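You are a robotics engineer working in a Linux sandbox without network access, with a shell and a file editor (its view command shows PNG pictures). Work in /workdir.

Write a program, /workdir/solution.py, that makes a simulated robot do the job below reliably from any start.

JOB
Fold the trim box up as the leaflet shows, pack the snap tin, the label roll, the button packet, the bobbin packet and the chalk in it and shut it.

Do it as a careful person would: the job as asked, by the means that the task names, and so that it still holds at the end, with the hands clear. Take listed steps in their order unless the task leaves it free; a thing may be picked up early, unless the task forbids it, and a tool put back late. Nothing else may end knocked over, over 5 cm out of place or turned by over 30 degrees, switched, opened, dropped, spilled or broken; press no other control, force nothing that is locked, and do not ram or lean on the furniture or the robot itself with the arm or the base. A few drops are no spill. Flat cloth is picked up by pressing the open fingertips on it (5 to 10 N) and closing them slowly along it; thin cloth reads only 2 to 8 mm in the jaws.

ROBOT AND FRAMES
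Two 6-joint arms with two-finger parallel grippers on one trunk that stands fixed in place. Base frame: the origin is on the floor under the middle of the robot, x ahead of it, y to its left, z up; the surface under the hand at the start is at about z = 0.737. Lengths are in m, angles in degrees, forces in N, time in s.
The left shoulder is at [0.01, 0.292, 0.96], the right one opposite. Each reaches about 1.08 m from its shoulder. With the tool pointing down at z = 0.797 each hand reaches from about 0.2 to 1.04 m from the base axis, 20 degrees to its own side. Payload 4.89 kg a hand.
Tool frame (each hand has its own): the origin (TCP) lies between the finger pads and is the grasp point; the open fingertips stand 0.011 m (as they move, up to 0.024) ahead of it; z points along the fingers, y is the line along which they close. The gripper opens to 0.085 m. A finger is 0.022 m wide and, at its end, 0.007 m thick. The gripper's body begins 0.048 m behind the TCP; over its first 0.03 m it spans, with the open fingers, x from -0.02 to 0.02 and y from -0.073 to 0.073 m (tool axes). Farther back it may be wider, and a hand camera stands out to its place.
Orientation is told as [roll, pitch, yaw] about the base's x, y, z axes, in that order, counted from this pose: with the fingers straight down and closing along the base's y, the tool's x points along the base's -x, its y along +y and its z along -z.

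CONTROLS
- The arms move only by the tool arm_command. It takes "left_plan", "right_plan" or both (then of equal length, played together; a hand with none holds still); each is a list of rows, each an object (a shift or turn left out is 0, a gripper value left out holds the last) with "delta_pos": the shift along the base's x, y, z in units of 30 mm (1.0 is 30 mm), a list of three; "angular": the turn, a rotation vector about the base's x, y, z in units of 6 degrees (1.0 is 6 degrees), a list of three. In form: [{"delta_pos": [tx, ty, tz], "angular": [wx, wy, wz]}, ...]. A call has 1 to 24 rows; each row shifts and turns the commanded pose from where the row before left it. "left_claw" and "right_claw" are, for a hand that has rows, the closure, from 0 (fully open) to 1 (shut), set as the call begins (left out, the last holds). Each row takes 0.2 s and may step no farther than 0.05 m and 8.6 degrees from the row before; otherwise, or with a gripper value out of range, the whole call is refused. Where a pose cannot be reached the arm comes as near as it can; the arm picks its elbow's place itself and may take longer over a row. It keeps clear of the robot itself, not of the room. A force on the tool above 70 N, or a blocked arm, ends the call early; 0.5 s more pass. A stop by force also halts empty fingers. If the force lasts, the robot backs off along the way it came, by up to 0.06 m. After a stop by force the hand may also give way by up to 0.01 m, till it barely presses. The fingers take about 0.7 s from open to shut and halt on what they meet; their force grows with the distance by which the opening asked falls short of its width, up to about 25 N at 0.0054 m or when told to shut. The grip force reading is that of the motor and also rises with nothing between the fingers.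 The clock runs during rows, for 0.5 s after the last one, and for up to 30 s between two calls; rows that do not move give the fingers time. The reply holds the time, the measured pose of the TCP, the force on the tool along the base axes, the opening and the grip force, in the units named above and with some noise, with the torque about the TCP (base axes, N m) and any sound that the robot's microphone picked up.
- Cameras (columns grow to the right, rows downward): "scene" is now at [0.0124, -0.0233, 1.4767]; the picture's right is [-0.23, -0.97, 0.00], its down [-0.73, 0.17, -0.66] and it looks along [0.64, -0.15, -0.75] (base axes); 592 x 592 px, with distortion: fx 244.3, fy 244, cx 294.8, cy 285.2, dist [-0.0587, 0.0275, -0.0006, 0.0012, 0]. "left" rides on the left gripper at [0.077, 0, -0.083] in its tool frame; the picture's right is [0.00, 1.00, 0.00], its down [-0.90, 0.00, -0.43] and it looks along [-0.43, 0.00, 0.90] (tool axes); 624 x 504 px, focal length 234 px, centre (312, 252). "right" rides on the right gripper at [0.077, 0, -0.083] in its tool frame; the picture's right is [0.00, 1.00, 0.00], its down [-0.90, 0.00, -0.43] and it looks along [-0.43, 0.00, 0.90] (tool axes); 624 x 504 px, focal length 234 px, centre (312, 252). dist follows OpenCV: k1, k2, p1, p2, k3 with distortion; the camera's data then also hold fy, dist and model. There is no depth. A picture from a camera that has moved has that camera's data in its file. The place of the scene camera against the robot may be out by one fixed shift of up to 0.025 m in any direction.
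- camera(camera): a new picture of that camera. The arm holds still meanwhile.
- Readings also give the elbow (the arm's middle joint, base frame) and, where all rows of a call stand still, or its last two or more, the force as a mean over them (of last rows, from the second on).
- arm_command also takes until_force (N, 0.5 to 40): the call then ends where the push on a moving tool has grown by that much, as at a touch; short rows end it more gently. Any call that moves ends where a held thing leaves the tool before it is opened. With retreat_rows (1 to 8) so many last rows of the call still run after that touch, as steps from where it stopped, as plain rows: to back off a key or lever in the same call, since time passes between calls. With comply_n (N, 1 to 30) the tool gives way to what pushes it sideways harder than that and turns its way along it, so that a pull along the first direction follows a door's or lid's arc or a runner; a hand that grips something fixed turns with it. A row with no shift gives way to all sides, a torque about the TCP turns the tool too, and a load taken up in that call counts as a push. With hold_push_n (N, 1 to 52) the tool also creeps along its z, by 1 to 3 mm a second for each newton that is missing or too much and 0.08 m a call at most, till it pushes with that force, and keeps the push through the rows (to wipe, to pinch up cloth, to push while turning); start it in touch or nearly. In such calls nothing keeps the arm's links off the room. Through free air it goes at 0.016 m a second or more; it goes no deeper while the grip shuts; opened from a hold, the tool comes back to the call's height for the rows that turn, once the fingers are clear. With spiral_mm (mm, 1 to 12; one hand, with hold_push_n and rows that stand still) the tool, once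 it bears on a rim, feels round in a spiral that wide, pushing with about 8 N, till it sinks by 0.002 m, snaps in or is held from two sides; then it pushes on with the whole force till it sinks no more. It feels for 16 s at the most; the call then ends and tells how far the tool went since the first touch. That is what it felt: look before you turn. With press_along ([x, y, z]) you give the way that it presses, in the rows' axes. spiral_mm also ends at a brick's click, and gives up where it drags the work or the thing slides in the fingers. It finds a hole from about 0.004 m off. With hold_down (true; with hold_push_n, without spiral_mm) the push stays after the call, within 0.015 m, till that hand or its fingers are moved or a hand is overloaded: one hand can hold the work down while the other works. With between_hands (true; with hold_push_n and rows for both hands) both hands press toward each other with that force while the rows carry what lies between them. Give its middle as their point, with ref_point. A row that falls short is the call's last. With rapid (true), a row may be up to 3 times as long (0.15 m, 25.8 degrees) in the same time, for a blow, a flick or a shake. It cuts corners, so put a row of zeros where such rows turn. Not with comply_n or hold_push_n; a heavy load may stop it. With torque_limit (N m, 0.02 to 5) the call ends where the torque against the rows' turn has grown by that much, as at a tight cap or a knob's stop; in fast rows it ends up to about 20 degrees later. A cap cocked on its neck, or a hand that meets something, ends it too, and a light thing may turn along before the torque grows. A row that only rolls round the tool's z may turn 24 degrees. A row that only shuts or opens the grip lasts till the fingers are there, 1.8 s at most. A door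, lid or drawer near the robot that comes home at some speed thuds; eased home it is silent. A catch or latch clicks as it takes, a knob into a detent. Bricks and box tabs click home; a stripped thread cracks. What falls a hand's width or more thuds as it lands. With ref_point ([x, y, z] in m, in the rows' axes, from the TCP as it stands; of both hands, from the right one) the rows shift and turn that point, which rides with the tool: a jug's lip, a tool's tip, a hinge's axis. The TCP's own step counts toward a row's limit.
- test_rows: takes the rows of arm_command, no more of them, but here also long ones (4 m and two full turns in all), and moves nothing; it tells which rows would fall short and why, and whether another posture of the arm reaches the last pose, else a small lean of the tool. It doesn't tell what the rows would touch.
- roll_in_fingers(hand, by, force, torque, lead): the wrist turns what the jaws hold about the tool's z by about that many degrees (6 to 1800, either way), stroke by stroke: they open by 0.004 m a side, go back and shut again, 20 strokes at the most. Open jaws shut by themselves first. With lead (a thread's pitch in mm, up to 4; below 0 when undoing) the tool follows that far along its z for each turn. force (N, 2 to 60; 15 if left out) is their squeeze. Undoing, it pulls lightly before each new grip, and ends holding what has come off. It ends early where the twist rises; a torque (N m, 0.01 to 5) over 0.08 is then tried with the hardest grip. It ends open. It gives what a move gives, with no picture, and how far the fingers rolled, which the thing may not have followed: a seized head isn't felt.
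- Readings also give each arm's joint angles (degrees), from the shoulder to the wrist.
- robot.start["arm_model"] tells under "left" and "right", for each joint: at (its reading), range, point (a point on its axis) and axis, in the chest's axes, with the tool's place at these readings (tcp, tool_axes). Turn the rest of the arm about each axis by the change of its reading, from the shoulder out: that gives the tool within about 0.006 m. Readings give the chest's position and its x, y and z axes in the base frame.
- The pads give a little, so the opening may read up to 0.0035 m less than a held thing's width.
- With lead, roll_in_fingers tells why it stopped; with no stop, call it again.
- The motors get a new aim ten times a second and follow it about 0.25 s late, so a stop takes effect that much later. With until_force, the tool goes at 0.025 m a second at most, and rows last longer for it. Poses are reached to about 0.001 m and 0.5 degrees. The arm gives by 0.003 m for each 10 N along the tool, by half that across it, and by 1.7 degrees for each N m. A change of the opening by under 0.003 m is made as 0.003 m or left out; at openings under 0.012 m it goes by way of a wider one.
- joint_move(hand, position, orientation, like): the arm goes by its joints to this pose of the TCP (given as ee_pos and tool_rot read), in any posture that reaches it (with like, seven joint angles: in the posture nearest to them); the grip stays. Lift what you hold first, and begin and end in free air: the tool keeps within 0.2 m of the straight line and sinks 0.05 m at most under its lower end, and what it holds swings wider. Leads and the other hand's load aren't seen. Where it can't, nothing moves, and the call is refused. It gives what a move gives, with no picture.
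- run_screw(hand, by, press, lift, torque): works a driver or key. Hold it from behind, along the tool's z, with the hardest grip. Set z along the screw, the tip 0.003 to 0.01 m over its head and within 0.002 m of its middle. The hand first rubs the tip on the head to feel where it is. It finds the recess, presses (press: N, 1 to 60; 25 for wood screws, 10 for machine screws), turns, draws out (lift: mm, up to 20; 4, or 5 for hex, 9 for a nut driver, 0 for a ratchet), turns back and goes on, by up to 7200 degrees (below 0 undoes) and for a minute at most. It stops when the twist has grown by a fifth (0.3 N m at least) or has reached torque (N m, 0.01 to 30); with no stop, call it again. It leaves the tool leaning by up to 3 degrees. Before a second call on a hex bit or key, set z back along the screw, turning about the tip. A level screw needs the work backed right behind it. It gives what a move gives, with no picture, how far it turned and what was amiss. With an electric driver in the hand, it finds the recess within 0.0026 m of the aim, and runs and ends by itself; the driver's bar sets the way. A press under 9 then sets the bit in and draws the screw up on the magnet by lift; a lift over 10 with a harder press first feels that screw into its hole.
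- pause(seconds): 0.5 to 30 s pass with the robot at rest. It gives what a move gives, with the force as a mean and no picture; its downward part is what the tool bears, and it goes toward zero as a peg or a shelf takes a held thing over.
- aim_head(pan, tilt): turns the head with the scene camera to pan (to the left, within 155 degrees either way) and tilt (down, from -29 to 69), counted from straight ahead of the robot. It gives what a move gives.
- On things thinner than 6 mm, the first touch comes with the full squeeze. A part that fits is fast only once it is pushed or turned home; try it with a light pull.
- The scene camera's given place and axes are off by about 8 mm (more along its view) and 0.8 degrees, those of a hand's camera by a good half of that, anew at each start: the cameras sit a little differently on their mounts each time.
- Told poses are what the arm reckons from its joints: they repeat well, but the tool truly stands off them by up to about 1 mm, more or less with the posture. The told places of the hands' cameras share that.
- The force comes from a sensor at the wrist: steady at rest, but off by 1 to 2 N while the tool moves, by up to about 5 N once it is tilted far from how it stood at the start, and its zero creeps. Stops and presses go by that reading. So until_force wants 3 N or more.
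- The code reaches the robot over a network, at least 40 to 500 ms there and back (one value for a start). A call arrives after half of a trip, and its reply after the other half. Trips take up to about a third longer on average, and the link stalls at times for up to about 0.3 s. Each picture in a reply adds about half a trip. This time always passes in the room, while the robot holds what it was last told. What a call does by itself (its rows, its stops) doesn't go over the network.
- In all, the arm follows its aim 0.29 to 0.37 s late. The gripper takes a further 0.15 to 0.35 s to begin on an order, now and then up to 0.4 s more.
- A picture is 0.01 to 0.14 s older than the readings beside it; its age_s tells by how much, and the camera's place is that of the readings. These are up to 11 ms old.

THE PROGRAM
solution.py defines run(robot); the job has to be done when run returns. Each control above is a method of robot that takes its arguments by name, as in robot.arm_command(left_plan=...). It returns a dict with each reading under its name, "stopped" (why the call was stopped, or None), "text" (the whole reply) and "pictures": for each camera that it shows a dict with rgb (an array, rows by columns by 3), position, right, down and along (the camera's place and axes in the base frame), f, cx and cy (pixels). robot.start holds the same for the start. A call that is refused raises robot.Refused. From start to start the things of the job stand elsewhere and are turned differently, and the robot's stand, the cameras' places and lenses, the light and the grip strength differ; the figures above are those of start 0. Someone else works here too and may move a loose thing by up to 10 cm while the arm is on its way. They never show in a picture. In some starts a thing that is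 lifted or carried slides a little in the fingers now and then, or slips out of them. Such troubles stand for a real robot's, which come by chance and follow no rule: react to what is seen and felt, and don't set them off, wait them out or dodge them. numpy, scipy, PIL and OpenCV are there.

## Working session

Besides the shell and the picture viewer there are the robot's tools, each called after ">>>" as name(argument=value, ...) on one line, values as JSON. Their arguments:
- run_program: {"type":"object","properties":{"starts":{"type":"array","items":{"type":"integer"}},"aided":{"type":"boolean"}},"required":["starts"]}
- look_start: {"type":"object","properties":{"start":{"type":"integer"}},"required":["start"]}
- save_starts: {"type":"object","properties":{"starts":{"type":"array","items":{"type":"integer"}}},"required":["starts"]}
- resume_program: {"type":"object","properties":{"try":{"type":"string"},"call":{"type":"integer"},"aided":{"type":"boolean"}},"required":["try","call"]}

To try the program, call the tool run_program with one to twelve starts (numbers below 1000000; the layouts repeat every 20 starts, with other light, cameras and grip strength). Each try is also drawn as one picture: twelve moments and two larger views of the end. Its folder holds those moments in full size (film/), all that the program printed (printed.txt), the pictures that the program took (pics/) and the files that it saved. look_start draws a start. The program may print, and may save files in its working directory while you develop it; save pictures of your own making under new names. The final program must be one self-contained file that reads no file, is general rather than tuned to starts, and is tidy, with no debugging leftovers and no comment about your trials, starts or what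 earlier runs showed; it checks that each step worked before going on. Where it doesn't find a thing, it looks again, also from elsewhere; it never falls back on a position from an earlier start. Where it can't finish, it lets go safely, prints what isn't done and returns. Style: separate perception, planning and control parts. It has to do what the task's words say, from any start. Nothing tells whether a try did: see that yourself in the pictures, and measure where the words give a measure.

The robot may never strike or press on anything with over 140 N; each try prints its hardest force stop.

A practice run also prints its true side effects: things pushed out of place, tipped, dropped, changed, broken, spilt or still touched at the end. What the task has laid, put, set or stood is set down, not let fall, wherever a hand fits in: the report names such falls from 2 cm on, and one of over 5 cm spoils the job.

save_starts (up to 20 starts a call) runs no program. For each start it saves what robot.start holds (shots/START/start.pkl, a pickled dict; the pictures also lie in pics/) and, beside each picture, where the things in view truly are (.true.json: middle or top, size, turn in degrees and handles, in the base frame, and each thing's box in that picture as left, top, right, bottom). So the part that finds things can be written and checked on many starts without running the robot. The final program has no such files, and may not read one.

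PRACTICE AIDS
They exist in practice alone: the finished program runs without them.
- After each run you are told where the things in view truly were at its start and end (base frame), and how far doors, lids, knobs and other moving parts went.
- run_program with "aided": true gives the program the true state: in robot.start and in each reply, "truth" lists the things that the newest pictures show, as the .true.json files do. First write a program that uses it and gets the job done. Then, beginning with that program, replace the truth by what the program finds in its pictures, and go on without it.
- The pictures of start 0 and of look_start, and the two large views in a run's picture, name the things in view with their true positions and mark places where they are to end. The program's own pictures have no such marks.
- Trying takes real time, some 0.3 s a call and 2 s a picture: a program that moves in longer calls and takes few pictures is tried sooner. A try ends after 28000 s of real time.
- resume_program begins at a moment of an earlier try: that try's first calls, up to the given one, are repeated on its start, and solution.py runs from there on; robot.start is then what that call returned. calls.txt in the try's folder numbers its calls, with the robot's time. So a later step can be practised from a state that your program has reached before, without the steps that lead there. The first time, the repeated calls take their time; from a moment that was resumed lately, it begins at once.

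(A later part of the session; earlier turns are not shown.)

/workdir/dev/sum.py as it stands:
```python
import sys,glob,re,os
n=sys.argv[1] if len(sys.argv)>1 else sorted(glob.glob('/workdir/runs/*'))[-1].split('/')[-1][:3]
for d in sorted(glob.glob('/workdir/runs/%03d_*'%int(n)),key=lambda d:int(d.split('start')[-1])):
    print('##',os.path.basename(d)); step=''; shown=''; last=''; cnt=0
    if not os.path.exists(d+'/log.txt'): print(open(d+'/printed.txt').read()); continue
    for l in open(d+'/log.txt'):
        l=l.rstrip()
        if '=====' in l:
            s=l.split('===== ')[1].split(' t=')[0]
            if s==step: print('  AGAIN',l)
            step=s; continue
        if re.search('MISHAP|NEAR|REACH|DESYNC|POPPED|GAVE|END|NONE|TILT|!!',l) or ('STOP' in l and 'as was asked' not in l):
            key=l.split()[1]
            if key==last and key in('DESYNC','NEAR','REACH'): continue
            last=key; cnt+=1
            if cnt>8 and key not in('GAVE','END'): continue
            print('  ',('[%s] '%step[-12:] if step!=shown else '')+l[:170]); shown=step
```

>>> run_program(starts=[106,108,109,111,112,114,116,117,118,100])

```text
start 106: the program ran to its end; ended at 842 s after 458 calls; force stops 0; side effects: none; picture: runs/051_start106/film.png
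truly, at the start (base frame, m): trim box middle [0.706, 0.001, 0.749], turned -20.0 degrees; snap tin middle [0.784, -0.383, 0.757], turned 98.0 degrees; trim box inside top [0.707, 0.003, 0.751], turned -20.0 degrees; label roll middle [0.569, 0.175, 0.758], turned -135.0 degrees; button packet middle [0.552, -0.216, 0.758], turned 33.0 degrees; bobbin packet middle [0.678, -0.284, 0.758], turned -47.0 degrees; chalk middle [0.755, 0.407, 0.756], turned 5.0 degrees; trim box inner wall middle [0.649, -0.154, 0.749], turned to 0.0 degrees (shut 90.0, open 0.0); trim box left back ear middle [0.635, 0.144, 0.749], turned to 0.0 degrees (shut 90.0, open 0.0); trim box wall top middle [0.659, -0.129, 0.749], turned to -0.0 degrees (shut 90.0, open 0.0); trim box left side middle [0.597, 0.041, 0.749], turned to 0.0 degrees (shut 90.0, open 0.0); trim box front wall middle [0.668, -0.103, 0.749], turned to -0.0 degrees (shut 90.0, open 0.0); trim box left lid wing middle [0.682, 0.243, 0.749], turned to 0.0 degrees (shut 90.0, open 0.0); trim box left front ear middle [0.559, -0.065, 0.749], turned to -0.0 degrees (shut 90.0, open 0.0); trim box right front ear middle [0.776, -0.144, 0.749], turned to -0.0 degrees (shut 90.0, open 0.0); trim box back wall middle [0.744, 0.105, 0.749], turned to -0.0 degrees (shut 90.0, open 0.0)
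truly, at the end (base frame, m): trim box wall top middle [0.66, -0.009, 0.797], turned to 90.9 degrees (shut 90.0, open 0.0); trim box lid flap middle [0.661, -0.001, 0.777], turned to 86.6 degrees (shut 90.0, open 0.0); trim box inner wall middle [0.661, -0.005, 0.774], turned to 88.2 degrees (shut 90.0, open 0.0); trim box front wall middle [0.66, -0.012, 0.773], turned to 89.4 degrees (shut 90.0, open 0.0); trim box lid middle [0.668, 0.081, 0.797], turned to 93.0 degrees (shut 90.0, open 0.0); trim box back wall middle [0.676, 0.162, 0.773], turned to 87.4 degrees (shut 90.0, open 0.0); trim box right lid wing middle [0.754, 0.071, 0.778], turned to 93.5 degrees (shut 90.0, open 0.0); trim box left lid wing middle [0.582, 0.086, 0.778], turned to 91.5 degrees (shut 90.0, open 0.0); trim box left side middle [0.576, 0.082, 0.773], turned to 89.3 degrees (shut 90.0, open 0.0); trim box right side middle [0.759, 0.066, 0.773], turned to 89.4 degrees (shut 90.0, open 0.0); leaflet middle [1.008, 0.055, 0.88], turned -106.0 degrees
truly, parts that move: trim box inner wall turns from 90 (shut) to 0 (open) degrees: 0 at the start, -1 to 108.6 on the way, 88.2 at the end; trim box left back ear turns from 90 (shut) to 0 (open) degrees: 0 at the start, -47.7 to 157.1 on the way, 89.4 at the end; trim box wall top turns from 90 (shut) to 0 (open) degrees: -0 at the start, -0.1 to 99.1 on the way, 90.9 at the end; trim box left side turns from 90 (shut) to 0 (open) degrees: 0 at the start, 0 to 151.5 on the way, 89.3 at the end; trim box front wall turns from 90 (shut) to 0 (open) degrees: -0 at the start, -0 to 90.7 on the way, 89.4 at the end; trim box left lid wing turns from 90 (shut) to 0 (open) degrees: 0 at the start, 0 to 153.7 on the way, 91.5 at the end; trim box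 left front ear turns from 90 (shut) to 0 (open) degrees: -0 at the start, -47.7 to 148 on the way, 89.6 at the end; trim box right front ear turns from 90 (shut) to 0 (open) degrees: -0 at the start, -38.3 to 149.3 on the way, 89.6 at the end
The box is folded, packed and shut.

start 108: the program ran to its end; ended at 806 s after 432 calls; force stops 0; side effects: none; picture: runs/051_start108/film.png
truly, at the start (base frame, m): trim box middle [0.692, -0.073, 0.748], turned 12.0 degrees; snap tin middle [0.877, -0.319, 0.756], turned 24.0 degrees; trim box inside top [0.692, -0.071, 0.749], turned 12.0 degrees; label roll middle [0.726, 0.37, 0.756], turned -150.0 degrees; button packet middle [0.761, -0.325, 0.756], turned 36.0 degrees; bobbin packet middle [0.668, -0.472, 0.757], turned 52.0 degrees; chalk middle [0.86, 0.203, 0.755], turned -155.0 degrees; trim box left lid wing middle [0.544, 0.12, 0.748], turned to 0.0 degrees (shut 90.0, open 0.0); trim box lid middle [0.648, 0.139, 0.748], turned to 0.0 degrees (shut 90.0, open 0.0); trim box left back ear middle [0.557, 0.011, 0.748], turned to 0.0 degrees (shut 90.0, open 0.0); trim box lid flap middle [0.628, 0.238, 0.748], turned to 0.0 degrees (shut 90.0, open 0.0); trim box back wall middle [0.67, 0.036, 0.748], turned to -0.0 degrees (shut 90.0, open 0.0); trim box right lid wing middle [0.751, 0.163, 0.748], turned to 0.0 degrees (shut 90.0, open 0.0); trim box left side middle [0.579, -0.096, 0.748], turned to 0.0 degrees (shut 90.0, open 0.0); trim box left front ear middle [0.602, -0.207, 0.748], turned to -0.0 degrees (shut 90.0, open 0.0); trim box right back ear middle [0.783, 0.058, 0.748], turned to 0.0 degrees (shut 90.0, open 0.0)
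truly, at the end (base frame, m): trim box wall top middle [0.642, -0.133, 0.796], turned to 90.9 degrees (shut 90.0, open 0.0); trim box lid flap middle [0.642, -0.125, 0.775], turned to 86.5 degrees (shut 90.0, open 0.0); trim box inner wall middle [0.642, -0.13, 0.772], turned to 88.2 degrees (shut 90.0, open 0.0); trim box front wall middle [0.642, -0.137, 0.772], turned to 89.4 degrees (shut 90.0, open 0.0); trim box lid middle [0.641, -0.043, 0.795], turned to 93.1 degrees (shut 90.0, open 0.0); trim box back wall middle [0.64, 0.038, 0.772], turned to 87.4 degrees (shut 90.0, open 0.0); trim box right lid wing middle [0.727, -0.045, 0.776], turned to 93.9 degrees (shut 90.0, open 0.0); trim box left lid wing middle [0.555, -0.047, 0.776], turned to 92.4 degrees (shut 90.0, open 0.0); trim box left side middle [0.55, -0.051, 0.772], turned to 90.7 degrees (shut 90.0, open 0.0); trim box right side middle [0.733, -0.049, 0.772], turned to 89.3 degrees (shut 90.0, open 0.0); leaflet middle [1.03, -0.058, 0.879], turned -85.0 degrees
truly, parts that move: trim box left lid wing turns from 90 (shut) to 0 (open) degrees: 0 at the start, 0 to 155.1 on the way, 92.4 at the end; trim box lid turns from 90 (shut) to 0 (open) degrees: 0 at the start, -0.4 to 93.1 on the way, 93.1 at the end; trim box left back ear turns from 90 (shut) to 0 (open) degrees: 0 at the start, -52.8 to 158 on the way, 89.5 at the end; trim box lid flap turns from 90 (shut) to 0 (open) degrees: 0 at the start, 0 to 115.8 on the way, 86.5 at the end; trim box back wall turns from 90 (shut) to 0 (open) degrees: -0 at the start, -0.1 to 90.6 on the way, 87.4 at the end; trim box right lid wing turns from 90 (shut) to 0 (open) degrees: 0 at the start, 0 to 157.7 on the way, 93.9 at the end; trim box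 left side turns from 90 (shut) to 0 (open) degrees: 0 at the start, 0 to 152.9 on the way, 90.7 at the end; trim box left front ear turns from 90 (shut) to 0 (open) degrees: -0 at the start, -52.8 to 149.1 on the way, 89.6 at the end
The box is folded, packed and shut.

start 109: the program ran to its end; ended at 787 s after 445 calls; force stops 0; side effects: none; picture: runs/051_start109/film.png
truly, at the start (base frame, m): trim box middle [0.76, -0.044, 0.745], turned -23.0 degrees; snap tin middle [0.695, -0.342, 0.753], turned 14.0 degrees; trim box inside top [0.76, -0.042, 0.747], turned -23.0 degrees; label roll middle [0.649, 0.434, 0.754], turned 56.0 degrees; button packet middle [0.785, -0.443, 0.754], turned 78.0 degrees; bobbin packet middle [0.897, -0.372, 0.754], turned -93.0 degrees; chalk middle [0.661, 0.306, 0.752], turned 22.0 degrees; trim box inner wall middle [0.695, -0.196, 0.745], turned to 0.0 degrees (shut 90.0, open 0.0); trim box wall top middle [0.706, -0.171, 0.745], turned to -0.0 degrees (shut 90.0, open 0.0); trim box front wall middle [0.716, -0.146, 0.745], turned to -0.0 degrees (shut 90.0, open 0.0); trim box right front ear middle [0.822, -0.192, 0.745], turned to -0.0 degrees (shut 90.0, open 0.0); trim box left front ear middle [0.609, -0.102, 0.745], turned to -0.0 degrees (shut 90.0, open 0.0); trim box left back ear middle [0.696, 0.103, 0.745], turned to 0.0 degrees (shut 90.0, open 0.0); trim box left side middle [0.653, 0.001, 0.745], turned to 0.0 degrees (shut 90.0, open 0.0); trim box left lid wing middle [0.748, 0.199, 0.745], turned to 0.0 degrees (shut 90.0, open 0.0); trim box right side middle [0.866, -0.089, 0.745], turned to 0.0 degrees (shut 90.0, open 0.0)
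truly, at the end (base frame, m): trim box wall top middle [0.731, -0.083, 0.793], turned to 90.8 degrees (shut 90.0, open 0.0); trim box lid flap middle [0.732, -0.075, 0.771], turned to 86.8 degrees (shut 90.0, open 0.0); trim box inner wall middle [0.732, -0.079, 0.769], turned to 88.3 degrees (shut 90.0, open 0.0); trim box front wall middle [0.731, -0.086, 0.769], turned to 89.4 degrees (shut 90.0, open 0.0); trim box lid middle [0.74, 0.007, 0.792], turned to 92.9 degrees (shut 90.0, open 0.0); trim box back wall middle [0.747, 0.087, 0.769], turned to 87.9 degrees (shut 90.0, open 0.0); trim box right lid wing middle [0.825, -0.004, 0.773], turned to 92.9 degrees (shut 90.0, open 0.0); trim box left lid wing middle [0.653, 0.012, 0.773], turned to 92.4 degrees (shut 90.0, open 0.0); trim box left side middle [0.648, 0.009, 0.769], turned to 89.3 degrees (shut 90.0, open 0.0); trim box right side middle [0.83, -0.008, 0.769], turned to 89.3 degrees (shut 90.0, open 0.0); leaflet middle [1.088, -0.122, 0.876], turned -86.0 degrees
truly, parts that move: trim box inner wall turns from 90 (shut) to 0 (open) degrees: 0 at the start, -0.9 to 109 on the way, 88.3 at the end; trim box wall top turns from 90 (shut) to 0 (open) degrees: -0 at the start, -0.1 to 98.9 on the way, 90.8 at the end; trim box front wall turns from 90 (shut) to 0 (open) degrees: -0 at the start, -0 to 90.9 on the way, 89.4 at the end; trim box right front ear turns from 90 (shut) to 0 (open) degrees: -0 at the start, -58.5 to 149.6 on the way, 89.6 at the end; trim box left front ear turns from 90 (shut) to 0 (open) degrees: -0 at the start, -58.4 to 149 on the way, 89.6 at the end; trim box left back ear turns from 90 (shut) to 0 (open) degrees: 0 at the start, -58.4 to 157.6 on the way, 89.4 at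 the end; trim box left side turns from 90 (shut) to 0 (open) degrees: 0 at the start, 0 to 154.5 on the way, 89.3 at the end; trim box left lid wing turns from 90 (shut) to 0 (open) degrees: 0 at the start, 0 to 155 on the way, 92.4 at the end
The box is folded, packed and shut.

start 111: the program ran to its end; ended at 901 s after 486 calls; force stops 0; side effects: none; picture: runs/051_start111/film.png
truly, at the start (base frame, m): trim box middle [0.683, 0.035, 0.741], turned 22.0 degrees; snap tin middle [0.593, -0.337, 0.749], turned -8.0 degrees; trim box inside top [0.682, 0.036, 0.743], turned 22.0 degrees; label roll middle [0.874, 0.347, 0.75], turned 80.0 degrees; button packet middle [0.619, -0.246, 0.75], turned 90.0 degrees; bobbin packet middle [0.748, -0.279, 0.75], turned -180.0 degrees; chalk middle [0.655, 0.402, 0.748], turned 120.0 degrees; trim box lid middle [0.6, 0.235, 0.741], turned to 0.0 degrees (shut 90.0, open 0.0); trim box left lid wing middle [0.501, 0.198, 0.741], turned to 0.0 degrees (shut 90.0, open 0.0); trim box back wall middle [0.64, 0.137, 0.741], turned to -0.0 degrees (shut 90.0, open 0.0); trim box lid flap middle [0.562, 0.328, 0.741], turned to 0.0 degrees (shut 90.0, open 0.0); trim box left back ear middle [0.534, 0.093, 0.741], turned to 0.0 degrees (shut 90.0, open 0.0); trim box right lid wing middle [0.697, 0.278, 0.741], turned to 0.0 degrees (shut 90.0, open 0.0); trim box right back ear middle [0.747, 0.181, 0.741], turned to 0.0 degrees (shut 90.0, open 0.0); trim box left side middle [0.576, -0.009, 0.741], turned to 0.0 degrees (shut 90.0, open 0.0); trim box right side middle [0.79, 0.079, 0.741], turned to 0.0 degrees (shut 90.0, open 0.0)
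truly, at the end (base frame, m): trim box wall top middle [0.635, -0.012, 0.79], turned to 89.9 degrees (shut 90.0, open 0.0); trim box lid flap middle [0.635, -0.004, 0.768], turned to 86.5 degrees (shut 90.0, open 0.0); trim box inner wall middle [0.635, -0.008, 0.766], turned to 89.2 degrees (shut 90.0, open 0.0); trim box front wall middle [0.635, -0.015, 0.766], turned to 89.4 degrees (shut 90.0, open 0.0); trim box lid middle [0.632, 0.079, 0.789], turned to 93.2 degrees (shut 90.0, open 0.0); trim box back wall middle [0.629, 0.159, 0.766], turned to 87.4 degrees (shut 90.0, open 0.0); trim box left lid wing middle [0.546, 0.073, 0.77], turned to 91.9 degrees (shut 90.0, open 0.0); trim box right lid wing middle [0.718, 0.079, 0.77], turned to 93.0 degrees (shut 90.0, open 0.0); trim box left side middle [0.54, 0.068, 0.766], turned to 89.3 degrees (shut 90.0, open 0.0); trim box right side middle [0.724, 0.075, 0.766], turned to 89.3 degrees (shut 90.0, open 0.0); leaflet middle [0.966, 0.056, 0.873], turned -88.0 degrees
truly, parts that move: trim box lid turns from 90 (shut) to 0 (open) degrees: 0 at the start, -0.4 to 93.2 on the way, 93.2 at the end; trim box left lid wing turns from 90 (shut) to 0 (open) degrees: 0 at the start, 0 to 154.2 on the way, 91.9 at the end; trim box back wall turns from 90 (shut) to 0 (open) degrees: -0 at the start, -0.1 to 90.6 on the way, 87.4 at the end; trim box lid flap turns from 90 (shut) to 0 (open) degrees: 0 at the start, 0 to 114.5 on the way, 86.5 at the end; trim box left back ear turns from 90 (shut) to 0 (open) degrees: 0 at the start, -47.1 to 157.7 on the way, 89.4 at the end; trim box right lid wing turns from 90 (shut) to 0 (open) degrees: 0 at the start, 0 to 156 on the way, 93 at the end; trim box right back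 ear turns from 90 (shut) to 0 (open) degrees: 0 at the start, -49.5 to 155.6 on the way, 89.4 at the end; trim box left side turns from 90 (shut) to 0 (open) degrees: 0 at the start, 0 to 151.3 on the way, 89.3 at the end
The box is folded, packed and shut.

start 112: the program ran to its end; ended at 852 s after 480 calls; force stops 0; side effects: none; picture: runs/051_start112/film.png
truly, at the start (base frame, m): trim box middle [0.657, -0.057, 0.735], turned -28.0 degrees; snap tin middle [0.537, -0.398, 0.743], turned -145.0 degrees; trim box inside top [0.658, -0.055, 0.736], turned -28.0 degrees; label roll middle [0.472, 0.045, 0.743], turned 157.0 degrees; button packet middle [0.666, -0.461, 0.743], turned -142.0 degrees; bobbin packet middle [0.819, -0.268, 0.744], turned -144.0 degrees; chalk middle [0.925, 0.231, 0.742], turned -104.0 degrees; trim box left lid wing middle [0.666, 0.187, 0.735], turned to 0.0 degrees (shut 90.0, open 0.0); trim box lid middle [0.758, 0.135, 0.735], turned to 0.0 degrees (shut 90.0, open 0.0); trim box left back ear middle [0.606, 0.095, 0.735], turned to 0.0 degrees (shut 90.0, open 0.0); trim box lid flap middle [0.805, 0.224, 0.735], turned to 0.0 degrees (shut 90.0, open 0.0); trim box back wall middle [0.709, 0.041, 0.735], turned to -0.0 degrees (shut 90.0, open 0.0); trim box right lid wing middle [0.853, 0.088, 0.735], turned to 0.0 degrees (shut 90.0, open 0.0); trim box left side middle [0.555, -0.003, 0.735], turned to 0.0 degrees (shut 90.0, open 0.0); trim box right back ear middle [0.81, -0.013, 0.735], turned to 0.0 degrees (shut 90.0, open 0.0); trim box inner wall middle [0.58, -0.203, 0.735], turned to 0.0 degrees (shut 90.0, open 0.0)
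truly, at the end (base frame, m): trim box wall top middle [0.626, -0.083, 0.783], turned to 90.9 degrees (shut 90.0, open 0.0); trim box lid flap middle [0.626, -0.075, 0.762], turned to 86.6 degrees (shut 90.0, open 0.0); trim box inner wall middle [0.626, -0.079, 0.759], turned to 88.3 degrees (shut 90.0, open 0.0); trim box front wall middle [0.626, -0.086, 0.759], turned to 89.4 degrees (shut 90.0, open 0.0); trim box lid middle [0.627, 0.008, 0.782], turned to 93.1 degrees (shut 90.0, open 0.0); trim box back wall middle [0.627, 0.088, 0.759], turned to 87.4 degrees (shut 90.0, open 0.0); trim box left back ear middle [0.562, 0.085, 0.759], turned to 89.4 degrees (shut 90.0, open 0.0); trim box right lid wing middle [0.713, 0.004, 0.764], turned to 93.7 degrees (shut 90.0, open 0.0); trim box left lid wing middle [0.541, 0.005, 0.764], turned to 95.0 degrees (shut 90.0, open 0.0); trim box right side middle [0.719, 0.0, 0.759], turned to 89.3 degrees (shut 90.0, open 0.0); trim box left side middle [0.535, 0.001, 0.759], turned to 89.3 degrees (shut 90.0, open 0.0); leaflet middle [0.976, -0.146, 0.866], turned -86.0 degrees
truly, parts that move: trim box left lid wing turns from 90 (shut) to 0 (open) degrees: 0 at the start, 0 to 159.4 on the way, 95 at the end; trim box lid turns from 90 (shut) to 0 (open) degrees: 0 at the start, 0 to 93.1 on the way, 93.1 at the end; trim box left back ear turns from 90 (shut) to 0 (open) degrees: 0 at the start, -52.7 to 155.4 on the way, 89.4 at the end; trim box lid flap turns from 90 (shut) to 0 (open) degrees: 0 at the start, 0 to 114.7 on the way, 86.6 at the end; trim box back wall turns from 90 (shut) to 0 (open) degrees: -0 at the start, -0.1 to 90.6 on the way, 87.4 at the end; trim box right lid wing turns from 90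 (shut) to 0 (open) degrees: 0 at the start, 0 to 157.2 on the way, 93.7 at the end; trim box left side turns from 90 (shut) to 0 (open) degrees: 0 at the start, 0 to 152.9 on the way, 89.3 at the end; trim box right back ear turns from 90 (shut) to 0 (open) degrees: 0 at the start, -53.9 to 157.6 on the way, 89.4 at the end
The box is folded, packed and shut.

start 114: the program ran to its end; ended at 540 s after 301 calls; force stops 4, the hardest at 76 N; side effects: none; picture: runs/051_start114/film.png
truly, at the start (base frame, m): trim box middle [0.738, -0.031, 0.732], turned -24.0 degrees; snap tin middle [0.747, -0.355, 0.74], turned -154.0 degrees; trim box inside top [0.739, -0.03, 0.734], turned -24.0 degrees; label roll middle [0.936, 0.417, 0.741], turned 92.0 degrees; button packet middle [0.638, -0.314, 0.741], turned 51.0 degrees; bobbin packet middle [0.843, -0.399, 0.741], turned 136.0 degrees; chalk middle [0.686, 0.352, 0.739], turned -169.0 degrees; trim box left lid wing middle [0.731, 0.212, 0.732], turned to 0.0 degrees (shut 90.0, open 0.0); trim box inner wall middle [0.671, -0.182, 0.732], turned to 0.0 degrees (shut 90.0, open 0.0); trim box left back ear middle [0.678, 0.116, 0.732], turned to 0.0 degrees (shut 90.0, open 0.0); trim box lid flap middle [0.867, 0.258, 0.732], turned to 0.0 degrees (shut 90.0, open 0.0); trim box wall top middle [0.682, -0.158, 0.732], turned to -0.0 degrees (shut 90.0, open 0.0); trim box lid middle [0.826, 0.166, 0.732], turned to 0.0 degrees (shut 90.0, open 0.0); trim box front wall middle [0.693, -0.133, 0.732], turned to -0.0 degrees (shut 90.0, open 0.0); trim box left front ear middle [0.587, -0.087, 0.732], turned to -0.0 degrees (shut 90.0, open 0.0); trim box back wall middle [0.783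, 0.07, 0.732], turned to -0.0 degrees (shut 90.0, open 0.0)
truly, at the end (base frame, m): trim box middle [0.747, 0.003, 0.732], turned -5.0 degrees; snap tin middle [0.747, -0.355, 0.74], turned -154.0 degrees; trim box inside top [0.748, 0.004, 0.734], turned -5.0 degrees; label roll middle [0.936, 0.417, 0.741], turned 92.0 degrees; button packet middle [0.638, -0.314, 0.741], turned 51.0 degrees; chalk middle [0.684, 0.425, 0.739], turned -169.0 degrees; trim box inner wall middle [0.739, -0.089, 0.786], turned to 48.4 degrees (shut 90.0, open 0.0); trim box wall top middle [0.737, -0.112, 0.773], turned to 56.2 degrees (shut 90.0, open 0.0); trim box front wall middle [0.739, -0.098, 0.751], turned to 51.8 degrees (shut 90.0, open 0.0); trim box lid middle [0.766, 0.218, 0.732], turned to 0.0 degrees (shut 90.0, open 0.0); trim box left side middle [0.657, 0.011, 0.757], turned to 90.6 degrees (shut 90.0, open 0.0); trim box right side middle [0.839, -0.005, 0.757], turned to 89.8 degrees (shut 90.0, open 0.0); trim box back wall middle [0.757, 0.113, 0.732], turned to -0.0 degrees (shut 90.0, open 0.0); trim box lid flap middle [0.775, 0.319, 0.732], turned to 0.0 degrees (shut 90.0, open 0.0); trim box left lid wing middle [0.661, 0.231, 0.732], turned to 0.1 degrees (shut 90.0, open 0.0); trim box right lid wing middle [0.872, 0.212, 0.732], turned to 0.1 degrees (shut 90.0, open 0.0)
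truly, parts that move: trim box left lid wing turns from 90 (shut) to 0 (open) degrees: 0 at the start, 0 to 0.1 on the way, 0.1 at the end; trim box inner wall turns from 90 (shut) to 0 (open) degrees: 0 at the start, -1 to 90.6 on the way, 48.4 at the end; trim box left back ear turns from 90 (shut) to 0 (open) degrees: 0 at the start, -52.2 to 0.1 on the way, -26.9 at the end; trim box lid flap turns from 90 (shut) to 0 (open) degrees: 0 at the start, 0 to 0.1 on the way, 0 at the end; trim box wall top turns from 90 (shut) to 0 (open) degrees: -0 at the start, -0.1 to 99.2 on the way, 56.2 at the end; trim box lid turns from 90 (shut) to 0 (open) degrees: 0 at the start, 0 to 0 on the way, 0 at the end; trim box front wall turns from 90 (shut) to 0 (open) degrees: -0 at the start, -0 to 90.9 on the way, 51.8 at the end; trim box left front ear turns from 90 (shut) to 0 (open) degrees: -0 at the start, -52.3 to 150.3 on the way, 87.8 at the end
Trying again to roll the front wall over and lock it: the box is not where it was.
Trying again to roll the front wall over and lock it: stopped in row 5 (right hand): the force on the tool passed its limit at 76 N (the readings are from after the stop); the commanded pose is now the measured one.
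Trying again to roll the front wall over and lock it: stopped in row 5 (right hand): the force on the tool passed its limit at 76 N (the readings are from after the stop); the commanded pose is now the measured one.
Trying again to roll the front wall over and lock it: stopped in row 6 (right hand): the force on the tool passed its limit at 73 N (the readings are from after the stop); the commanded pose is now the measured one.
Trying again to roll the front wall over and lock it: stopped in row 6 (right hand): the force on the tool passed its limit at 71 N (the readings are from after the stop); the commanded pose is now the measured one.
Stopped: the step did not work in several tries. Not done: roll the front wall over and lock it; fold in the back ears; fold up the lid's wings; fold up the lid's flap; raise the back wall; pack the things; shut the lid.

start 116: the program ran to its end; ended at 1100 s after 547 calls; force stops 0; side effects: none; picture: runs/051_start116/film.png
truly, at the start (base frame, m): trim box middle [0.692, 0.083, 0.743], turned -12.0 degrees; snap tin middle [0.67, -0.201, 0.751], turned -153.0 degrees; trim box inside top [0.692, 0.084, 0.744], turned -12.0 degrees; label roll middle [0.506, 0.303, 0.751], turned -43.0 degrees; button packet middle [0.65, -0.318, 0.751], turned 29.0 degrees; bobbin packet middle [0.907, -0.12, 0.752], turned -175.0 degrees; chalk middle [0.74, 0.498, 0.75], turned 128.0 degrees; trim box lid middle [0.737, 0.294, 0.743], turned to 0.0 degrees (shut 90.0, open 0.0); trim box left lid wing middle [0.635, 0.319, 0.743], turned to 0.0 degrees (shut 90.0, open 0.0); trim box lid flap middle [0.759, 0.393, 0.743], turned to 0.0 degrees (shut 90.0, open 0.0); trim box back wall middle [0.715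, 0.191, 0.743], turned to -0.0 degrees (shut 90.0, open 0.0); trim box right lid wing middle [0.841, 0.275, 0.743], turned to 0.0 degrees (shut 90.0, open 0.0); trim box left back ear middle [0.602, 0.215, 0.743], turned to 0.0 degrees (shut 90.0, open 0.0); trim box inner wall middle [0.657, -0.079, 0.743], turned to 0.0 degrees (shut 90.0, open 0.0); trim box wall top middle [0.663, -0.052, 0.743], turned to -0.0 degrees (shut 90.0, open 0.0); trim box right back ear middle [0.828, 0.166, 0.743], turned to 0.0 degrees (shut 90.0, open 0.0)
truly, at the end (base frame, m): trim box middle [0.677, 0.076, 0.743], turned 4.0 degrees; snap tin middle [0.668, 0.124, 0.754], turned -78.0 degrees; trim box inside top [0.677, 0.077, 0.744], turned 4.0 degrees; label roll middle [0.622, 0.092, 0.754], turned -31.0 degrees; button packet middle [0.713, 0.068, 0.754], turned 49.0 degrees; bobbin packet middle [0.721, 0.087, 0.775], turned -177.0 degrees; chalk middle [0.688, 0.133, 0.772], turned 94.0 degrees; trim box wall top middle [0.682, -0.008, 0.791], turned to 91.4 degrees (shut 90.0, open 0.0); trim box inner wall middle [0.682, -0.004, 0.767], turned to 87.8 degrees (shut 90.0, open 0.0); trim box front wall middle [0.683, -0.011, 0.767], turned to 89.4 degrees (shut 90.0, open 0.0); trim box lid flap middle [0.661, 0.322, 0.897], turned to 56.0 degrees (shut 90.0, open 0.0); trim box left side middle [0.585, 0.07, 0.767], turned to 89.3 degrees (shut 90.0, open 0.0); trim box right side middle [0.768, 0.081, 0.767], turned to 89.6 degrees (shut 90.0, open 0.0); trim box left back ear middle [0.607, 0.157, 0.767], turned to 85.2 degrees (shut 90.0, open 0.0); trim box right back ear middle [0.736, 0.165, 0.767], turned to 85.5 degrees (shut 90.0, open 0.0); trim box back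 wall middle [0.67, 0.181, 0.758], turned to 39.6 degrees (shut 90.0, open 0.0)
truly, parts that move: trim box lid turns from 90 (shut) to 0 (open) degrees: 0 at the start, -0.4 to 12 on the way, -0 at the end; trim box left lid wing turns from 90 (shut) to 0 (open) degrees: 0 at the start, 0 to 157.3 on the way, 93.9 at the end; trim box lid flap turns from 90 (shut) to 0 (open) degrees: 0 at the start, 0 to 113.1 on the way, 56 at the end; trim box back wall turns from 90 (shut) to 0 (open) degrees: -0 at the start, -0.1 to 39.6 on the way, 39.6 at the end; trim box right lid wing turns from 90 (shut) to 0 (open) degrees: 0 at the start, 0 to 157.2 on the way, 93.9 at the end; trim box left back ear turns from 90 (shut) to 0 (open) degrees: 0 at the start, -48.4 to 155.9 on the way, 85.2 at the end; trim box inner wall turns from 90 (shut) to 0 (open) degrees: 0 at the start, -0.9 to 108.7 on the way, 87.8 at the end; trim box wall top turns from 90 (shut) to 0 (open) degrees: -0 at the start, -0.1 to 98.8 on the way, 91.4 at the end
Trying again to pack the things: stopped in row 6 (right hand): the arm was blocked; the commanded pose is now the measured one.
Trying again to pack the things: stopped in row 6 (right hand): the arm was blocked; the commanded pose is now the measured one.
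Trying again to pack the things: stopped in row 6 (right hand): the arm was blocked (forearm on something outside); the commanded pose is now the measured one.
Trying again to pack the things: stopped in row 6 (right hand): the arm was blocked; the commanded pose is now the measured one.
Trying again to pack the things: stopped in row 6 (right hand): the arm was blocked (forearm on something outside); the commanded pose is now the measured one.
Stopped: the step did not work in several tries. Not done: pack the things; shut the lid.

start 117: the program ran to its end; ended at 832 s after 461 calls; force stops 0; side effects: none; picture: runs/051_start117/film.png
truly, at the start (base frame, m): trim box middle [0.684, -0.089, 0.739], turned 7.0 degrees; snap tin middle [0.701, -0.351, 0.747], turned -147.0 degrees; trim box inside top [0.683, -0.088, 0.741], turned 7.0 degrees; label roll middle [0.585, 0.411, 0.748], turned 98.0 degrees; button packet middle [0.869, -0.429, 0.748], turned -47.0 degrees; bobbin packet middle [0.874, 0.029, 0.748], turned -93.0 degrees; chalk middle [0.707, 0.317, 0.746], turned 35.0 degrees; trim box left lid wing middle [0.553, 0.116, 0.739], turned to 0.0 degrees (shut 90.0, open 0.0); trim box lid flap middle [0.647, 0.226, 0.739], turned to 0.0 degrees (shut 90.0, open 0.0); trim box lid middle [0.659, 0.126, 0.739], turned to 0.0 degrees (shut 90.0, open 0.0); trim box left front ear middle [0.582, -0.214, 0.739], turned to -0.0 degrees (shut 90.0, open 0.0); trim box left back ear middle [0.556, 0.007, 0.739], turned to 0.0 degrees (shut 90.0, open 0.0); trim box back wall middle [0.671, 0.021, 0.739], turned to -0.0 degrees (shut 90.0, open 0.0); trim box right lid wing middle [0.763, 0.141, 0.739], turned to 0.0 degrees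 (shut 90.0, open 0.0); trim box inner wall middle [0.703, -0.253, 0.739], turned to 0.0 degrees (shut 90.0, open 0.0); trim box wall top middle [0.7, -0.227, 0.739], turned to -0.0 degrees (shut 90.0, open 0.0)
truly, at the end (base frame, m): trim box wall top middle [0.653, -0.185, 0.787], turned to 90.3 degrees (shut 90.0, open 0.0); trim box lid flap middle [0.653, -0.177, 0.766], turned to 86.5 degrees (shut 90.0, open 0.0); trim box inner wall middle [0.653, -0.181, 0.764], turned to 88.8 degrees (shut 90.0, open 0.0); trim box front wall middle [0.652, -0.188, 0.763], turned to 89.4 degrees (shut 90.0, open 0.0); trim box lid middle [0.658, -0.095, 0.786], turned to 93.2 degrees (shut 90.0, open 0.0); trim box back wall middle [0.663, -0.014, 0.763], turned to 87.4 degrees (shut 90.0, open 0.0); trim box right lid wing middle [0.744, -0.103, 0.768], turned to 94.2 degrees (shut 90.0, open 0.0); trim box left lid wing middle [0.572, -0.092, 0.768], turned to 91.9 degrees (shut 90.0, open 0.0); trim box right side middle [0.749, -0.108, 0.763], turned to 89.3 degrees (shut 90.0, open 0.0); trim box left side middle [0.566, -0.096, 0.763], turned to 89.3 degrees (shut 90.0, open 0.0); leaflet middle [1.019, -0.121, 0.87], turned -92.0 degrees
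truly, parts that move: trim box left lid wing turns from 90 (shut) to 0 (open) degrees: 0 at the start, 0 to 154.4 on the way, 91.9 at the end; trim box lid flap turns from 90 (shut) to 0 (open) degrees: 0 at the start, 0 to 114.8 on the way, 86.5 at the end; trim box lid turns from 90 (shut) to 0 (open) degrees: 0 at the start, -0.1 to 93.2 on the way, 93.2 at the end; trim box left front ear turns from 90 (shut) to 0 (open) degrees: -0 at the start, -52.4 to 148.3 on the way, 89.6 at the end; trim box left back ear turns from 90 (shut) to 0 (open) degrees: 0 at the start, -52.3 to 156.3 on the way, 89.4 at the end; trim box back wall turns from 90 (shut) to 0 (open) degrees: -0 at the start, -0.1 to 90.6 on the way, 87.4 at the end; trim box right lid wing turns from 90 (shut) to 0 (open) degrees: 0 at the start, 0 to 158.3 on the way, 94.2 at the end; trim box inner wall turns from 90 (shut) to 0 (open) degrees: 0 at the start, -1 to 109.2 on the way, 88.8 at the end
The box is folded, packed and shut.

start 118: the program ran to its end; ended at 931 s after 446 calls; force stops 0; side effects: none; picture: runs/051_start118/film.png
truly, at the start (base frame, m): trim box middle [0.705, -0.021, 0.748], turned 1.0 degrees; snap tin middle [0.634, -0.317, 0.756], turned 33.0 degrees; trim box inside top [0.705, -0.02, 0.75], turned 1.0 degrees; label roll middle [0.775, 0.403, 0.757], turned 134.0 degrees; button packet middle [0.916, -0.463, 0.757], turned -42.0 degrees; bobbin packet middle [0.688, -0.47, 0.757], turned 46.0 degrees; chalk middle [0.974, 0.286, 0.755], turned -142.0 degrees; trim box inner wall middle [0.709, -0.186, 0.748], turned to 0.0 degrees (shut 90.0, open 0.0); trim box wall top middle [0.709, -0.16, 0.748], turned to -0.0 degrees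 (shut 90.0, open 0.0); trim box left front ear middle [0.593, -0.137, 0.748], turned to -0.0 degrees (shut 90.0, open 0.0); trim box front wall middle [0.708, -0.132, 0.748], turned to -0.0 degrees (shut 90.0, open 0.0); trim box right front ear middle [0.824, -0.131, 0.748], turned to -0.0 degrees (shut 90.0, open 0.0); trim box left lid wing middle [0.594, 0.195, 0.748], turned to 0.0 degrees (shut 90.0, open 0.0); trim box left side middle [0.59, -0.024, 0.748], turned to 0.0 degrees (shut 90.0, open 0.0); trim box left back ear middle [0.587, 0.086, 0.748], turned to 0.0 degrees (shut 90.0, open 0.0); trim box lid middle [0.7, 0.195, 0.748], turned to 0.0 degrees (shut 90.0, open 0.0)
truly, at the end (base frame, m): trim box wall top middle [0.706, -0.083, 0.796], turned to 91.4 degrees (shut 90.0, open 0.0); trim box lid flap middle [0.707, -0.075, 0.775], turned to 86.5 degrees (shut 90.0, open 0.0); trim box inner wall middle [0.706, -0.08, 0.773], turned to 87.8 degrees (shut 90.0, open 0.0); trim box front wall middle [0.706, -0.087, 0.773], turned to 89.4 degrees (shut 90.0, open 0.0); trim box lid middle [0.713, 0.007, 0.796], turned to 93.2 degrees (shut 90.0, open 0.0); trim box back wall middle [0.719, 0.087, 0.773], turned to 87.4 degrees (shut 90.0, open 0.0); trim box left back ear middle [0.654, 0.088, 0.773], turned to 89.4 degrees (shut 90.0, open 0.0); trim box right lid wing middle [0.799, -0.003, 0.777], turned to 93.0 degrees (shut 90.0, open 0.0); trim box left lid wing middle [0.627, 0.011, 0.777], turned to 92.3 degrees (shut 90.0, open 0.0); trim box right side middle [0.804, -0.007, 0.773], turned to 89.4 degrees (shut 90.0, open 0.0); trim box left side middle [0.621, 0.007, 0.773], turned to 89.4 degrees (shut 90.0, open 0.0); leaflet middle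 [1.062, -0.001, 0.88], turned -94.0 degrees
truly, parts that move: trim box inner wall turns from 90 (shut) to 0 (open) degrees: 0 at the start, -1.4 to 108.6 on the way, 87.8 at the end; trim box wall top turns from 90 (shut) to 0 (open) degrees: -0 at the start, -0.1 to 98.4 on the way, 91.4 at the end; trim box left front ear turns from 90 (shut) to 0 (open) degrees: -0 at the start, -60.4 to 148.8 on the way, 89.6 at the end; trim box front wall turns from 90 (shut) to 0 (open) degrees: -0 at the start, -0 to 91 on the way, 89.4 at the end; trim box right front ear turns from 90 (shut) to 0 (open) degrees: -0 at the start, -31.9 to 149.7 on the way, 89.6 at the end; trim box left lid wing turns from 90 (shut) to 0 (open) degrees: 0 at the start, 0 to 154.7 on the way, 92.3 at the end; trim box left side turns from 90 (shut) to 0 (open) degrees: 0 at the start, 0 to 155.1 on the way, 89.4 at the end; trim box left back ear turns from 90 (shut) to 0 (open) degrees: 0 at the start, -60.4 to 155.8 on the way, 89.4 at the end
The box is folded, packed and shut.

start 100: the program ran to its end; ended at 898 s after 468 calls; force stops 0; side effects: none; picture: runs/051_start100/film.png
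truly, at the start (base frame, m): trim box middle [0.723, -0.139, 0.743], turned -12.0 degrees; snap tin middle [0.541, -0.258, 0.751], turned 96.0 degrees; trim box inside top [0.723, -0.137, 0.745], turned -12.0 degrees; label roll middle [0.608, 0.227, 0.752], turned 0.0 degrees; button packet middle [0.54, -0.416, 0.752], turned 133.0 degrees; bobbin packet middle [0.622, -0.542, 0.752], turned 12.0 degrees; chalk middle [0.88, 0.251, 0.75], turned 30.0 degrees; trim box left lid wing middle [0.666, 0.098, 0.743], turned to 0.0 degrees (shut 90.0, open 0.0); trim box inner wall middle [0.688, -0.3, 0.743], turned to 0.0 degrees (shut 90.0, open 0.0); trim box left front ear middle [0.586, -0.225, 0.743], turned to -0.0 degrees (shut 90.0, open 0.0); trim box left back ear middle [0.633, -0.007, 0.743], turned to 0.0 degrees (shut 90.0, open 0.0); trim box wall top middle [0.694, -0.274, 0.743], turned to -0.0 degrees (shut 90.0, open 0.0); trim box lid middle [0.768, 0.072, 0.743], turned to 0.0 degrees (shut 90.0, open 0.0); trim box lid flap middle [0.789, 0.171, 0.743], turned to 0.0 degrees (shut 90.0, open 0.0); trim box front wall middle [0.7, -0.247, 0.743], turned to -0.0 degrees (shut 90.0, open 0.0); trim box back wall middle [0.746, -0.031, 0.743], turned to -0.0 degrees (shut 90.0, open 0.0)
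truly, at the end (base frame, m): trim box wall top middle [0.65, -0.185, 0.791], turned to 91.1 degrees (shut 90.0, open 0.0); trim box lid flap middle [0.65, -0.177, 0.769], turned to 86.5 degrees (shut 90.0, open 0.0); trim box inner wall middle [0.65, -0.181, 0.767], turned to 88.1 degrees (shut 90.0, open 0.0); trim box front wall middle [0.65, -0.188, 0.767], turned to 89.4 degrees (shut 90.0, open 0.0); trim box lid middle [0.65, -0.094, 0.79], turned to 93.2 degrees (shut 90.0, open 0.0); trim box back wall middle [0.651, -0.014, 0.767], turned to 87.8 degrees (shut 90.0, open 0.0); trim box right lid wing middle [0.736, -0.098, 0.771], turned to 93.8 degrees (shut 90.0, open 0.0); trim box left lid wing middle [0.564, -0.096, 0.771], turned to 92.8 degrees (shut 90.0, open 0.0); trim box right side middle [0.742, -0.102, 0.767], turned to 89.4 degrees (shut 90.0, open 0.0); trim box left side middle [0.559, -0.1, 0.767], turned to 89.4 degrees (shut 90.0, open 0.0); leaflet middle [1.036, -0.029, 0.874], turned -92.0 degrees
truly, parts that move: trim box left lid wing turns from 90 (shut) to 0 (open) degrees: 0 at the start, 0 to 155.6 on the way, 92.8 at the end; trim box inner wall turns from 90 (shut) to 0 (open) degrees: 0 at the start, -1 to 108.5 on the way, 88.1 at the end; trim box left front ear turns from 90 (shut) to 0 (open) degrees: -0 at the start, -60 to 149.3 on the way, 89.6 at the end; trim box left back ear turns from 90 (shut) to 0 (open) degrees: 0 at the start, -59.9 to 156 on the way, 89.4 at the end; trim box wall top turns from 90 (shut) to 0 (open) degrees: -0 at the start, -0.1 to 98.9 on the way, 91.1 at the end; trim box lid turns from 90 (shut) to 0 (open) degrees: 0 at the start, -0.4 to 93.2 on the way, 93.2 at the end; trim box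 lid flap turns from 90 (shut) to 0 (open) degrees: 0 at the start, 0 to 115.8 on the way, 86.5 at the end; trim box front wall turns from 90 (shut) to 0 (open) degrees: -0 at the start, -0 to 90.6 on the way, 89.4 at the end
The box is folded, packed and shut.
```

```bash
cd /workdir && python3 dev/sum.py
```

```text
## 051_start100
## 051_start106
## 051_start108
## 051_start109
## 051_start111
   [ and lock it] 150   POPPED at 46
  AGAIN 202 ===== roll the front wall over and lock it t=345
## 051_start112
## 051_start114
   [ and lock it] 180 MISHAP the box is not where it was
  AGAIN 193 ===== roll the front wall over and lock it t=333
   207    STOP stopped in row 5 (right hand): the force on the tool passed its limit at 76 N (the readings are from after the [ 1.5  0.2 -9.3]
   207 MISHAP stopped in row 5 (right hand): the force on the tool passed its limit at 76 N (the readings are from after the stop); the commanded pose is now the measured on
   208    DESYNC left [ 5.6  1.3 20.2]
  AGAIN 220 ===== roll the front wall over and lock it t=385
   234    STOP stopped in row 5 (right hand): the force on the tool passed its limit at 76 N (the readings are from after the [-0.2  1.1 -8.9]
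   234 MISHAP stopped in row 5 (right hand): the force on the tool passed its limit at 76 N (the readings are from after the stop); the commanded pose is now the measured on
   235    DESYNC left [ 5.7  1.6 19.9]
  AGAIN 247 ===== roll the front wall over and lock it t=438
   261    STOP stopped in row 6 (right hand): the force on the tool passed its limit at 73 N (the readings are from after the [ 1.3 -0.8 -8.8]
  AGAIN 274 ===== roll the front wall over and lock it t=489
   301 GAVE UP the step did not work in several tries
## 051_start116
   [k the things] 421   things snap t:NONE label :[622.  94.] button:[700.  68.] bobbin:[720.  88.] chalk:[688. 132.]
   424   things snap t:NONE
   427   things snap t:NONE
   428    STOP stopped in row 6 (right hand): the arm was blocked; the commanded pose is now the measured one [-0.4  0.4 -0.7]
   428 MISHAP stopped in row 6 (right hand): the arm was blocked; the commanded pose is now the measured one
  AGAIN 439 ===== pack the things t=895
   448   things snap t:NONE label :[621.  94.] button:[713.  69.] bobbin:[720.  88.] chalk:[688. 132.]
   451   things snap t:NONE
   454   things snap t:NONE
  AGAIN 466 ===== pack the things t=946
  AGAIN 493 ===== pack the things t=998
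  AGAIN 520 ===== pack the things t=1048
   547 GAVE UP the step did not work in several tries
## 051_start117
   [k the things] 378    REACH -1
## 051_start118
```

```bash
cd /workdir; awk '/===== roll/{f=1} f' runs/051_start114/log.txt | grep -v lift | head -52 | cut -c1-150
```

```text
133 ===== roll the front wall over and lock it t=230
135 hold l p[-0.1 45.4  8. ] f[ -0.1  -1.4 -44.3] 
137   fit 144 0.00
137   box 739 2 -5.3   nfe=83/? ffe=80/?
140   edge -0.0 floor -0.8 [ 1.3 16.4 -3.8]
153 A0 r p[   1.4 -205.1    1.1] f[-0.2 -0.  -0.1] 
154 A1 r p[   0.9 -177.4   39.2] f[-0.8  6.4 -2.1] 
155 A2 r p[  0.7 -75.4  68.7] f[-1.1  1.6 -2.1] 
158 A3 r p[   1.  -164.4   36. ] f[ 0.3  0.1 -0.1] 
160 A4 r p[   0.5 -100.5   38.1] f[-0.2  3.  -0.3] 
162 B r p[  0.7 -59.3  51. ] f[ 0.3  0.1 -4.4] 
163 down r p[  0.4 -56.6  50. ] f[ 1.4  0.2 -7.8] 
164 down r p[  0.7 -56.4  49. ] f[  3.1   4.4 -13.2] 
165 down r p[  1.6 -54.1  43.1] f[  1.7   0.7 -13. ] 
166 down r p[  1.6 -52.8  33.7] f[-0.4 -3.3 -8.4] 
168 in r p[  0.9 -53.3  13.7] f[ 0.4 -8.2 -0.5] l p[ 0.6 45.8  8.1] f[  0.9   3.3 -42.1] 
169 in r p[  0.8 -53.8  13.9] f[ -1.  -18.1   1.7] l p[ 0.7 45.8  8.2] f[  2.8   8.6 -43.3] 
170 in r p[  0.8 -54.5  15.3] f[ -1.5 -22.8   2.8] l p[ 0.7 45.7  8.2] f[  2.2  11.  -43. ] 
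171 in r p[  0.6 -56.4  16.8] f[ -1.1 -27.8   1.6] l p[ 0.7 45.2  8.2] f[  1.8  12.4 -43. ] 
172 in r p[  0.7 -60.2  19. ] f[  0.2 -25.4  -0.5] l p[ 0.8 44.9  8. ] f[  1.6  12.6 -43. ] 
173 in r p[  0.6 -61.5  19.3] f[ -0.3 -25.4   0.2] l p[ 0.8 44.7  8. ] f[  1.7  11.6 -43.1] 
174 in r p[  0.9 -62.3  19.3] f[  0.7 -27.2  -2.9] l p[ 0.7 44.6  8. ] f[  1.3  12.4 -42.6] 
175 in r p[  0.8 -63.2  19.3] f[  1.9 -31.7  -8.2] l p[ 0.8 44.4  8.1] f[ -0.1  16.4 -42.2] 
180   fit 61 0.52
180 MISHAP the box is not where it was
186   fit 323 0.00
186   box 739 0 -5.6   front=54/? top=58/? inner=48/? ns=91/? nfe=90/? fs=90/? ffe=90/?
189   things snap t:[ 746. -354.] label :[937. 414.] button:[ 638. -313.] bobbin:[ 841. -398.] chalk:[688. 424.]
193   fit 316 0.01
193   box 739 0 -5.6  
193 ===== roll the front wall over and lock it t=333
195 hold l p[-1.  45.4  7.9] f[  4.2  -4.3 -41.8] 
197   fit 127 0.00
197   box 739 0 -5.7  
198 A3 r p[   1.1 -164.4   34.3] f[ 0.1  0.2 -0.5] 
200 A4 r p[   1.1 -100.5   36.3] f[ 0.2  1.8 -0.1] 
202 B r p[  1.3 -60.   51.2] f[ 1.7  1.2 -6. ] 
203 down r p[  1.  -58.5  50.5] f[  3.4   4.6 -11. ] 
204 down r p[  1.  -57.4  49.2] f[  5.3   6.  -18. ] 
205 down r p[  1.2 -56.6  48.7] f[  8.3   8.6 -29. ] 
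206 down r p[  1.3 -56.2  48.4] f[ 12.    8.3 -42.9] 
207    STOP stopped in row 5 (right hand): the force on the tool passed its limit at 76 N (the readings are from after the [ 1.5  0.2 -9.3]
207 MISHAP stopped in row 5 (right hand): the force on the tool passed its limit at 76 N (the readings are from after the stop); the commanded pose is
208    DESYNC left [ 5.6  1.3 20.2] 
211    sync right [-1.8 -0.6 -2.3] [0.1 0.  0.3]
213   fit 323 0.00
213   box 741 1 -5.5  
216   things snap t:[ 746. -354.] label :[937. 414.] button:[ 638. -313.] bobbin:[ 842. -398.] chalk:[688. 424.]
220   fit 315 0.00
220   box 741 0 -5.5  
220 ===== roll the front wall over and lock it t=385
222 hold l p[-0.7 45.6  7.8] f[  1.6  -4.  -43.4] 
```

```bash
cd /workdir && awk '/===== pack/{f=1} f' runs/051_start116/log.txt | head -62 | cut -c1-170
```

```text
342 ===== pack the things t=684
342 pack snap tin right 30.66705539647294
344    sync left [ 0.  -1.3  1.5] [-0.3  0.8  0.4]
347   things snap t:[ 670. -201.]
350 gripped w51.3 r p[ 670.5 -201.5  745.6] f[-0.4 -0.3 -0.1] 
350   route [ -24. -275.   70.] [-5. 50. 70.]
352    STOP stopped in row 14 (right hand): the force on the tool changed by as much as was asked; the commanded pose now  [-0.7  0.9 -1.7]
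352   set down [-0.2  0.3 -1. ] [-0.7  0.9 -1.7] 51.3
356   things snap t:[668. 124.]
356   fit 96 0.26
356   box 678 72 3.8  
356 pack label roll left 99.0
361   things label :[550. 500.]
364 gripped w49.3 l p[549.9 499.9 747.1] f[ 0.6  1.2 -0.1] 
364   route [-100.  435.   70.] [-100.  435.   70.] [-160.  435.   70.] [-160.   22.   70.] [-55.  22.  70.]
367    STOP stopped in row 14 (left hand): the force on the tool changed by as much as was asked; the commanded pose now l [ 0.5  1.1 -1. ]
367   set down [1.  0.7 0. ] [ 0.5  1.1 -1. ] 49.3
371   things label :[623.  92.]
371   fit 138 0.17
371   box 677 73 3.7   ns=89/? nfe=87/? ffe=86/?
371 pack button packet right 99.0
376   things button:[ 650. -318.]
379 gripped w41.1 r p[ 650.5 -317.3  746.6] f[-0.4  0.5  0. ] 
379   route [ -51. -388.   70.] [36. -6. 70.]
381    STOP stopped in row 14 (right hand): the force on the tool changed by as much as was asked; the commanded pose now  [-1.3 -0.1 -0.4]
381   set down [-0.3 -0.9 -1.1] [-1.3 -0.1 -0.4] 41.099999999999994
385   things button:[713.  68.]
385   fit 102 0.18
385   box 678 73 3.8  
385 pack bobbin packet right 19.48609646447062
388   things bobbin:[ 908. -121.]
391 gripped w29.3 r p[ 907.7 -120.   745.8] f[-0.5 -0.4 -0.5] 
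391   route [ 217. -209.   70.] [44. 10. 70.]
393   set down [-0.1  1.1 -4.8] [-0.7  0.   0. ] 29.3
397   things bobbin:[720.  87.]
397   fit 114 0.23
397   box 678 74 3.8   nfe=84/?
397 pack chalk left 67.53731614282452
402   things chalk:[739. 496.]
405 gripped w48.0 l p[738.9 496.6 745.6] f[0.2 0.9 0.4] 
405   route [ 89. 418.  70.] [ 89. 418.  70.] [-160.  418.   70.] [-160.   58.   70.] [12. 58. 70.]
408    STOP stopped in row 9 (left hand): the force on the tool changed by as much as was asked; the commanded pose now li [ 0.1  0.9 -0.9]
408   set down [ 0.7  0.6 -1.8] [ 0.1  0.9 -0.9] 48.0
412   things chalk:[687. 134.]
412   fit 138 0.15
412   box 676 74 3.6   ffe=82/?
418   fit 279 0.07
418   box 677 75 3.9   ffe=85/?
421   fit 103 0.22
421   box 677 74 3.8   nfe=87/?
421   things snap t:NONE label :[622.  94.] button:[700.  68.] bobbin:[720.  88.] chalk:[688. 132.]
424   things snap t:NONE
427   things snap t:NONE
428    STOP stopped in row 6 (right hand): the arm was blocked; the commanded pose is now the measured one [-0.4  0.4 -0.7]
428 MISHAP stopped in row 6 (right hand): the arm was blocked; the commanded pose is now the measured one
430    sync right [ 1.  -1.2 -1.3] [-0.6  0.1 -0.1]
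432   fit 271 0.07
432   box 677 75 3.8  
435   things
439   fit 278 0.07
439   box 677 75 3.8  
439 ===== pack the things t=895
```

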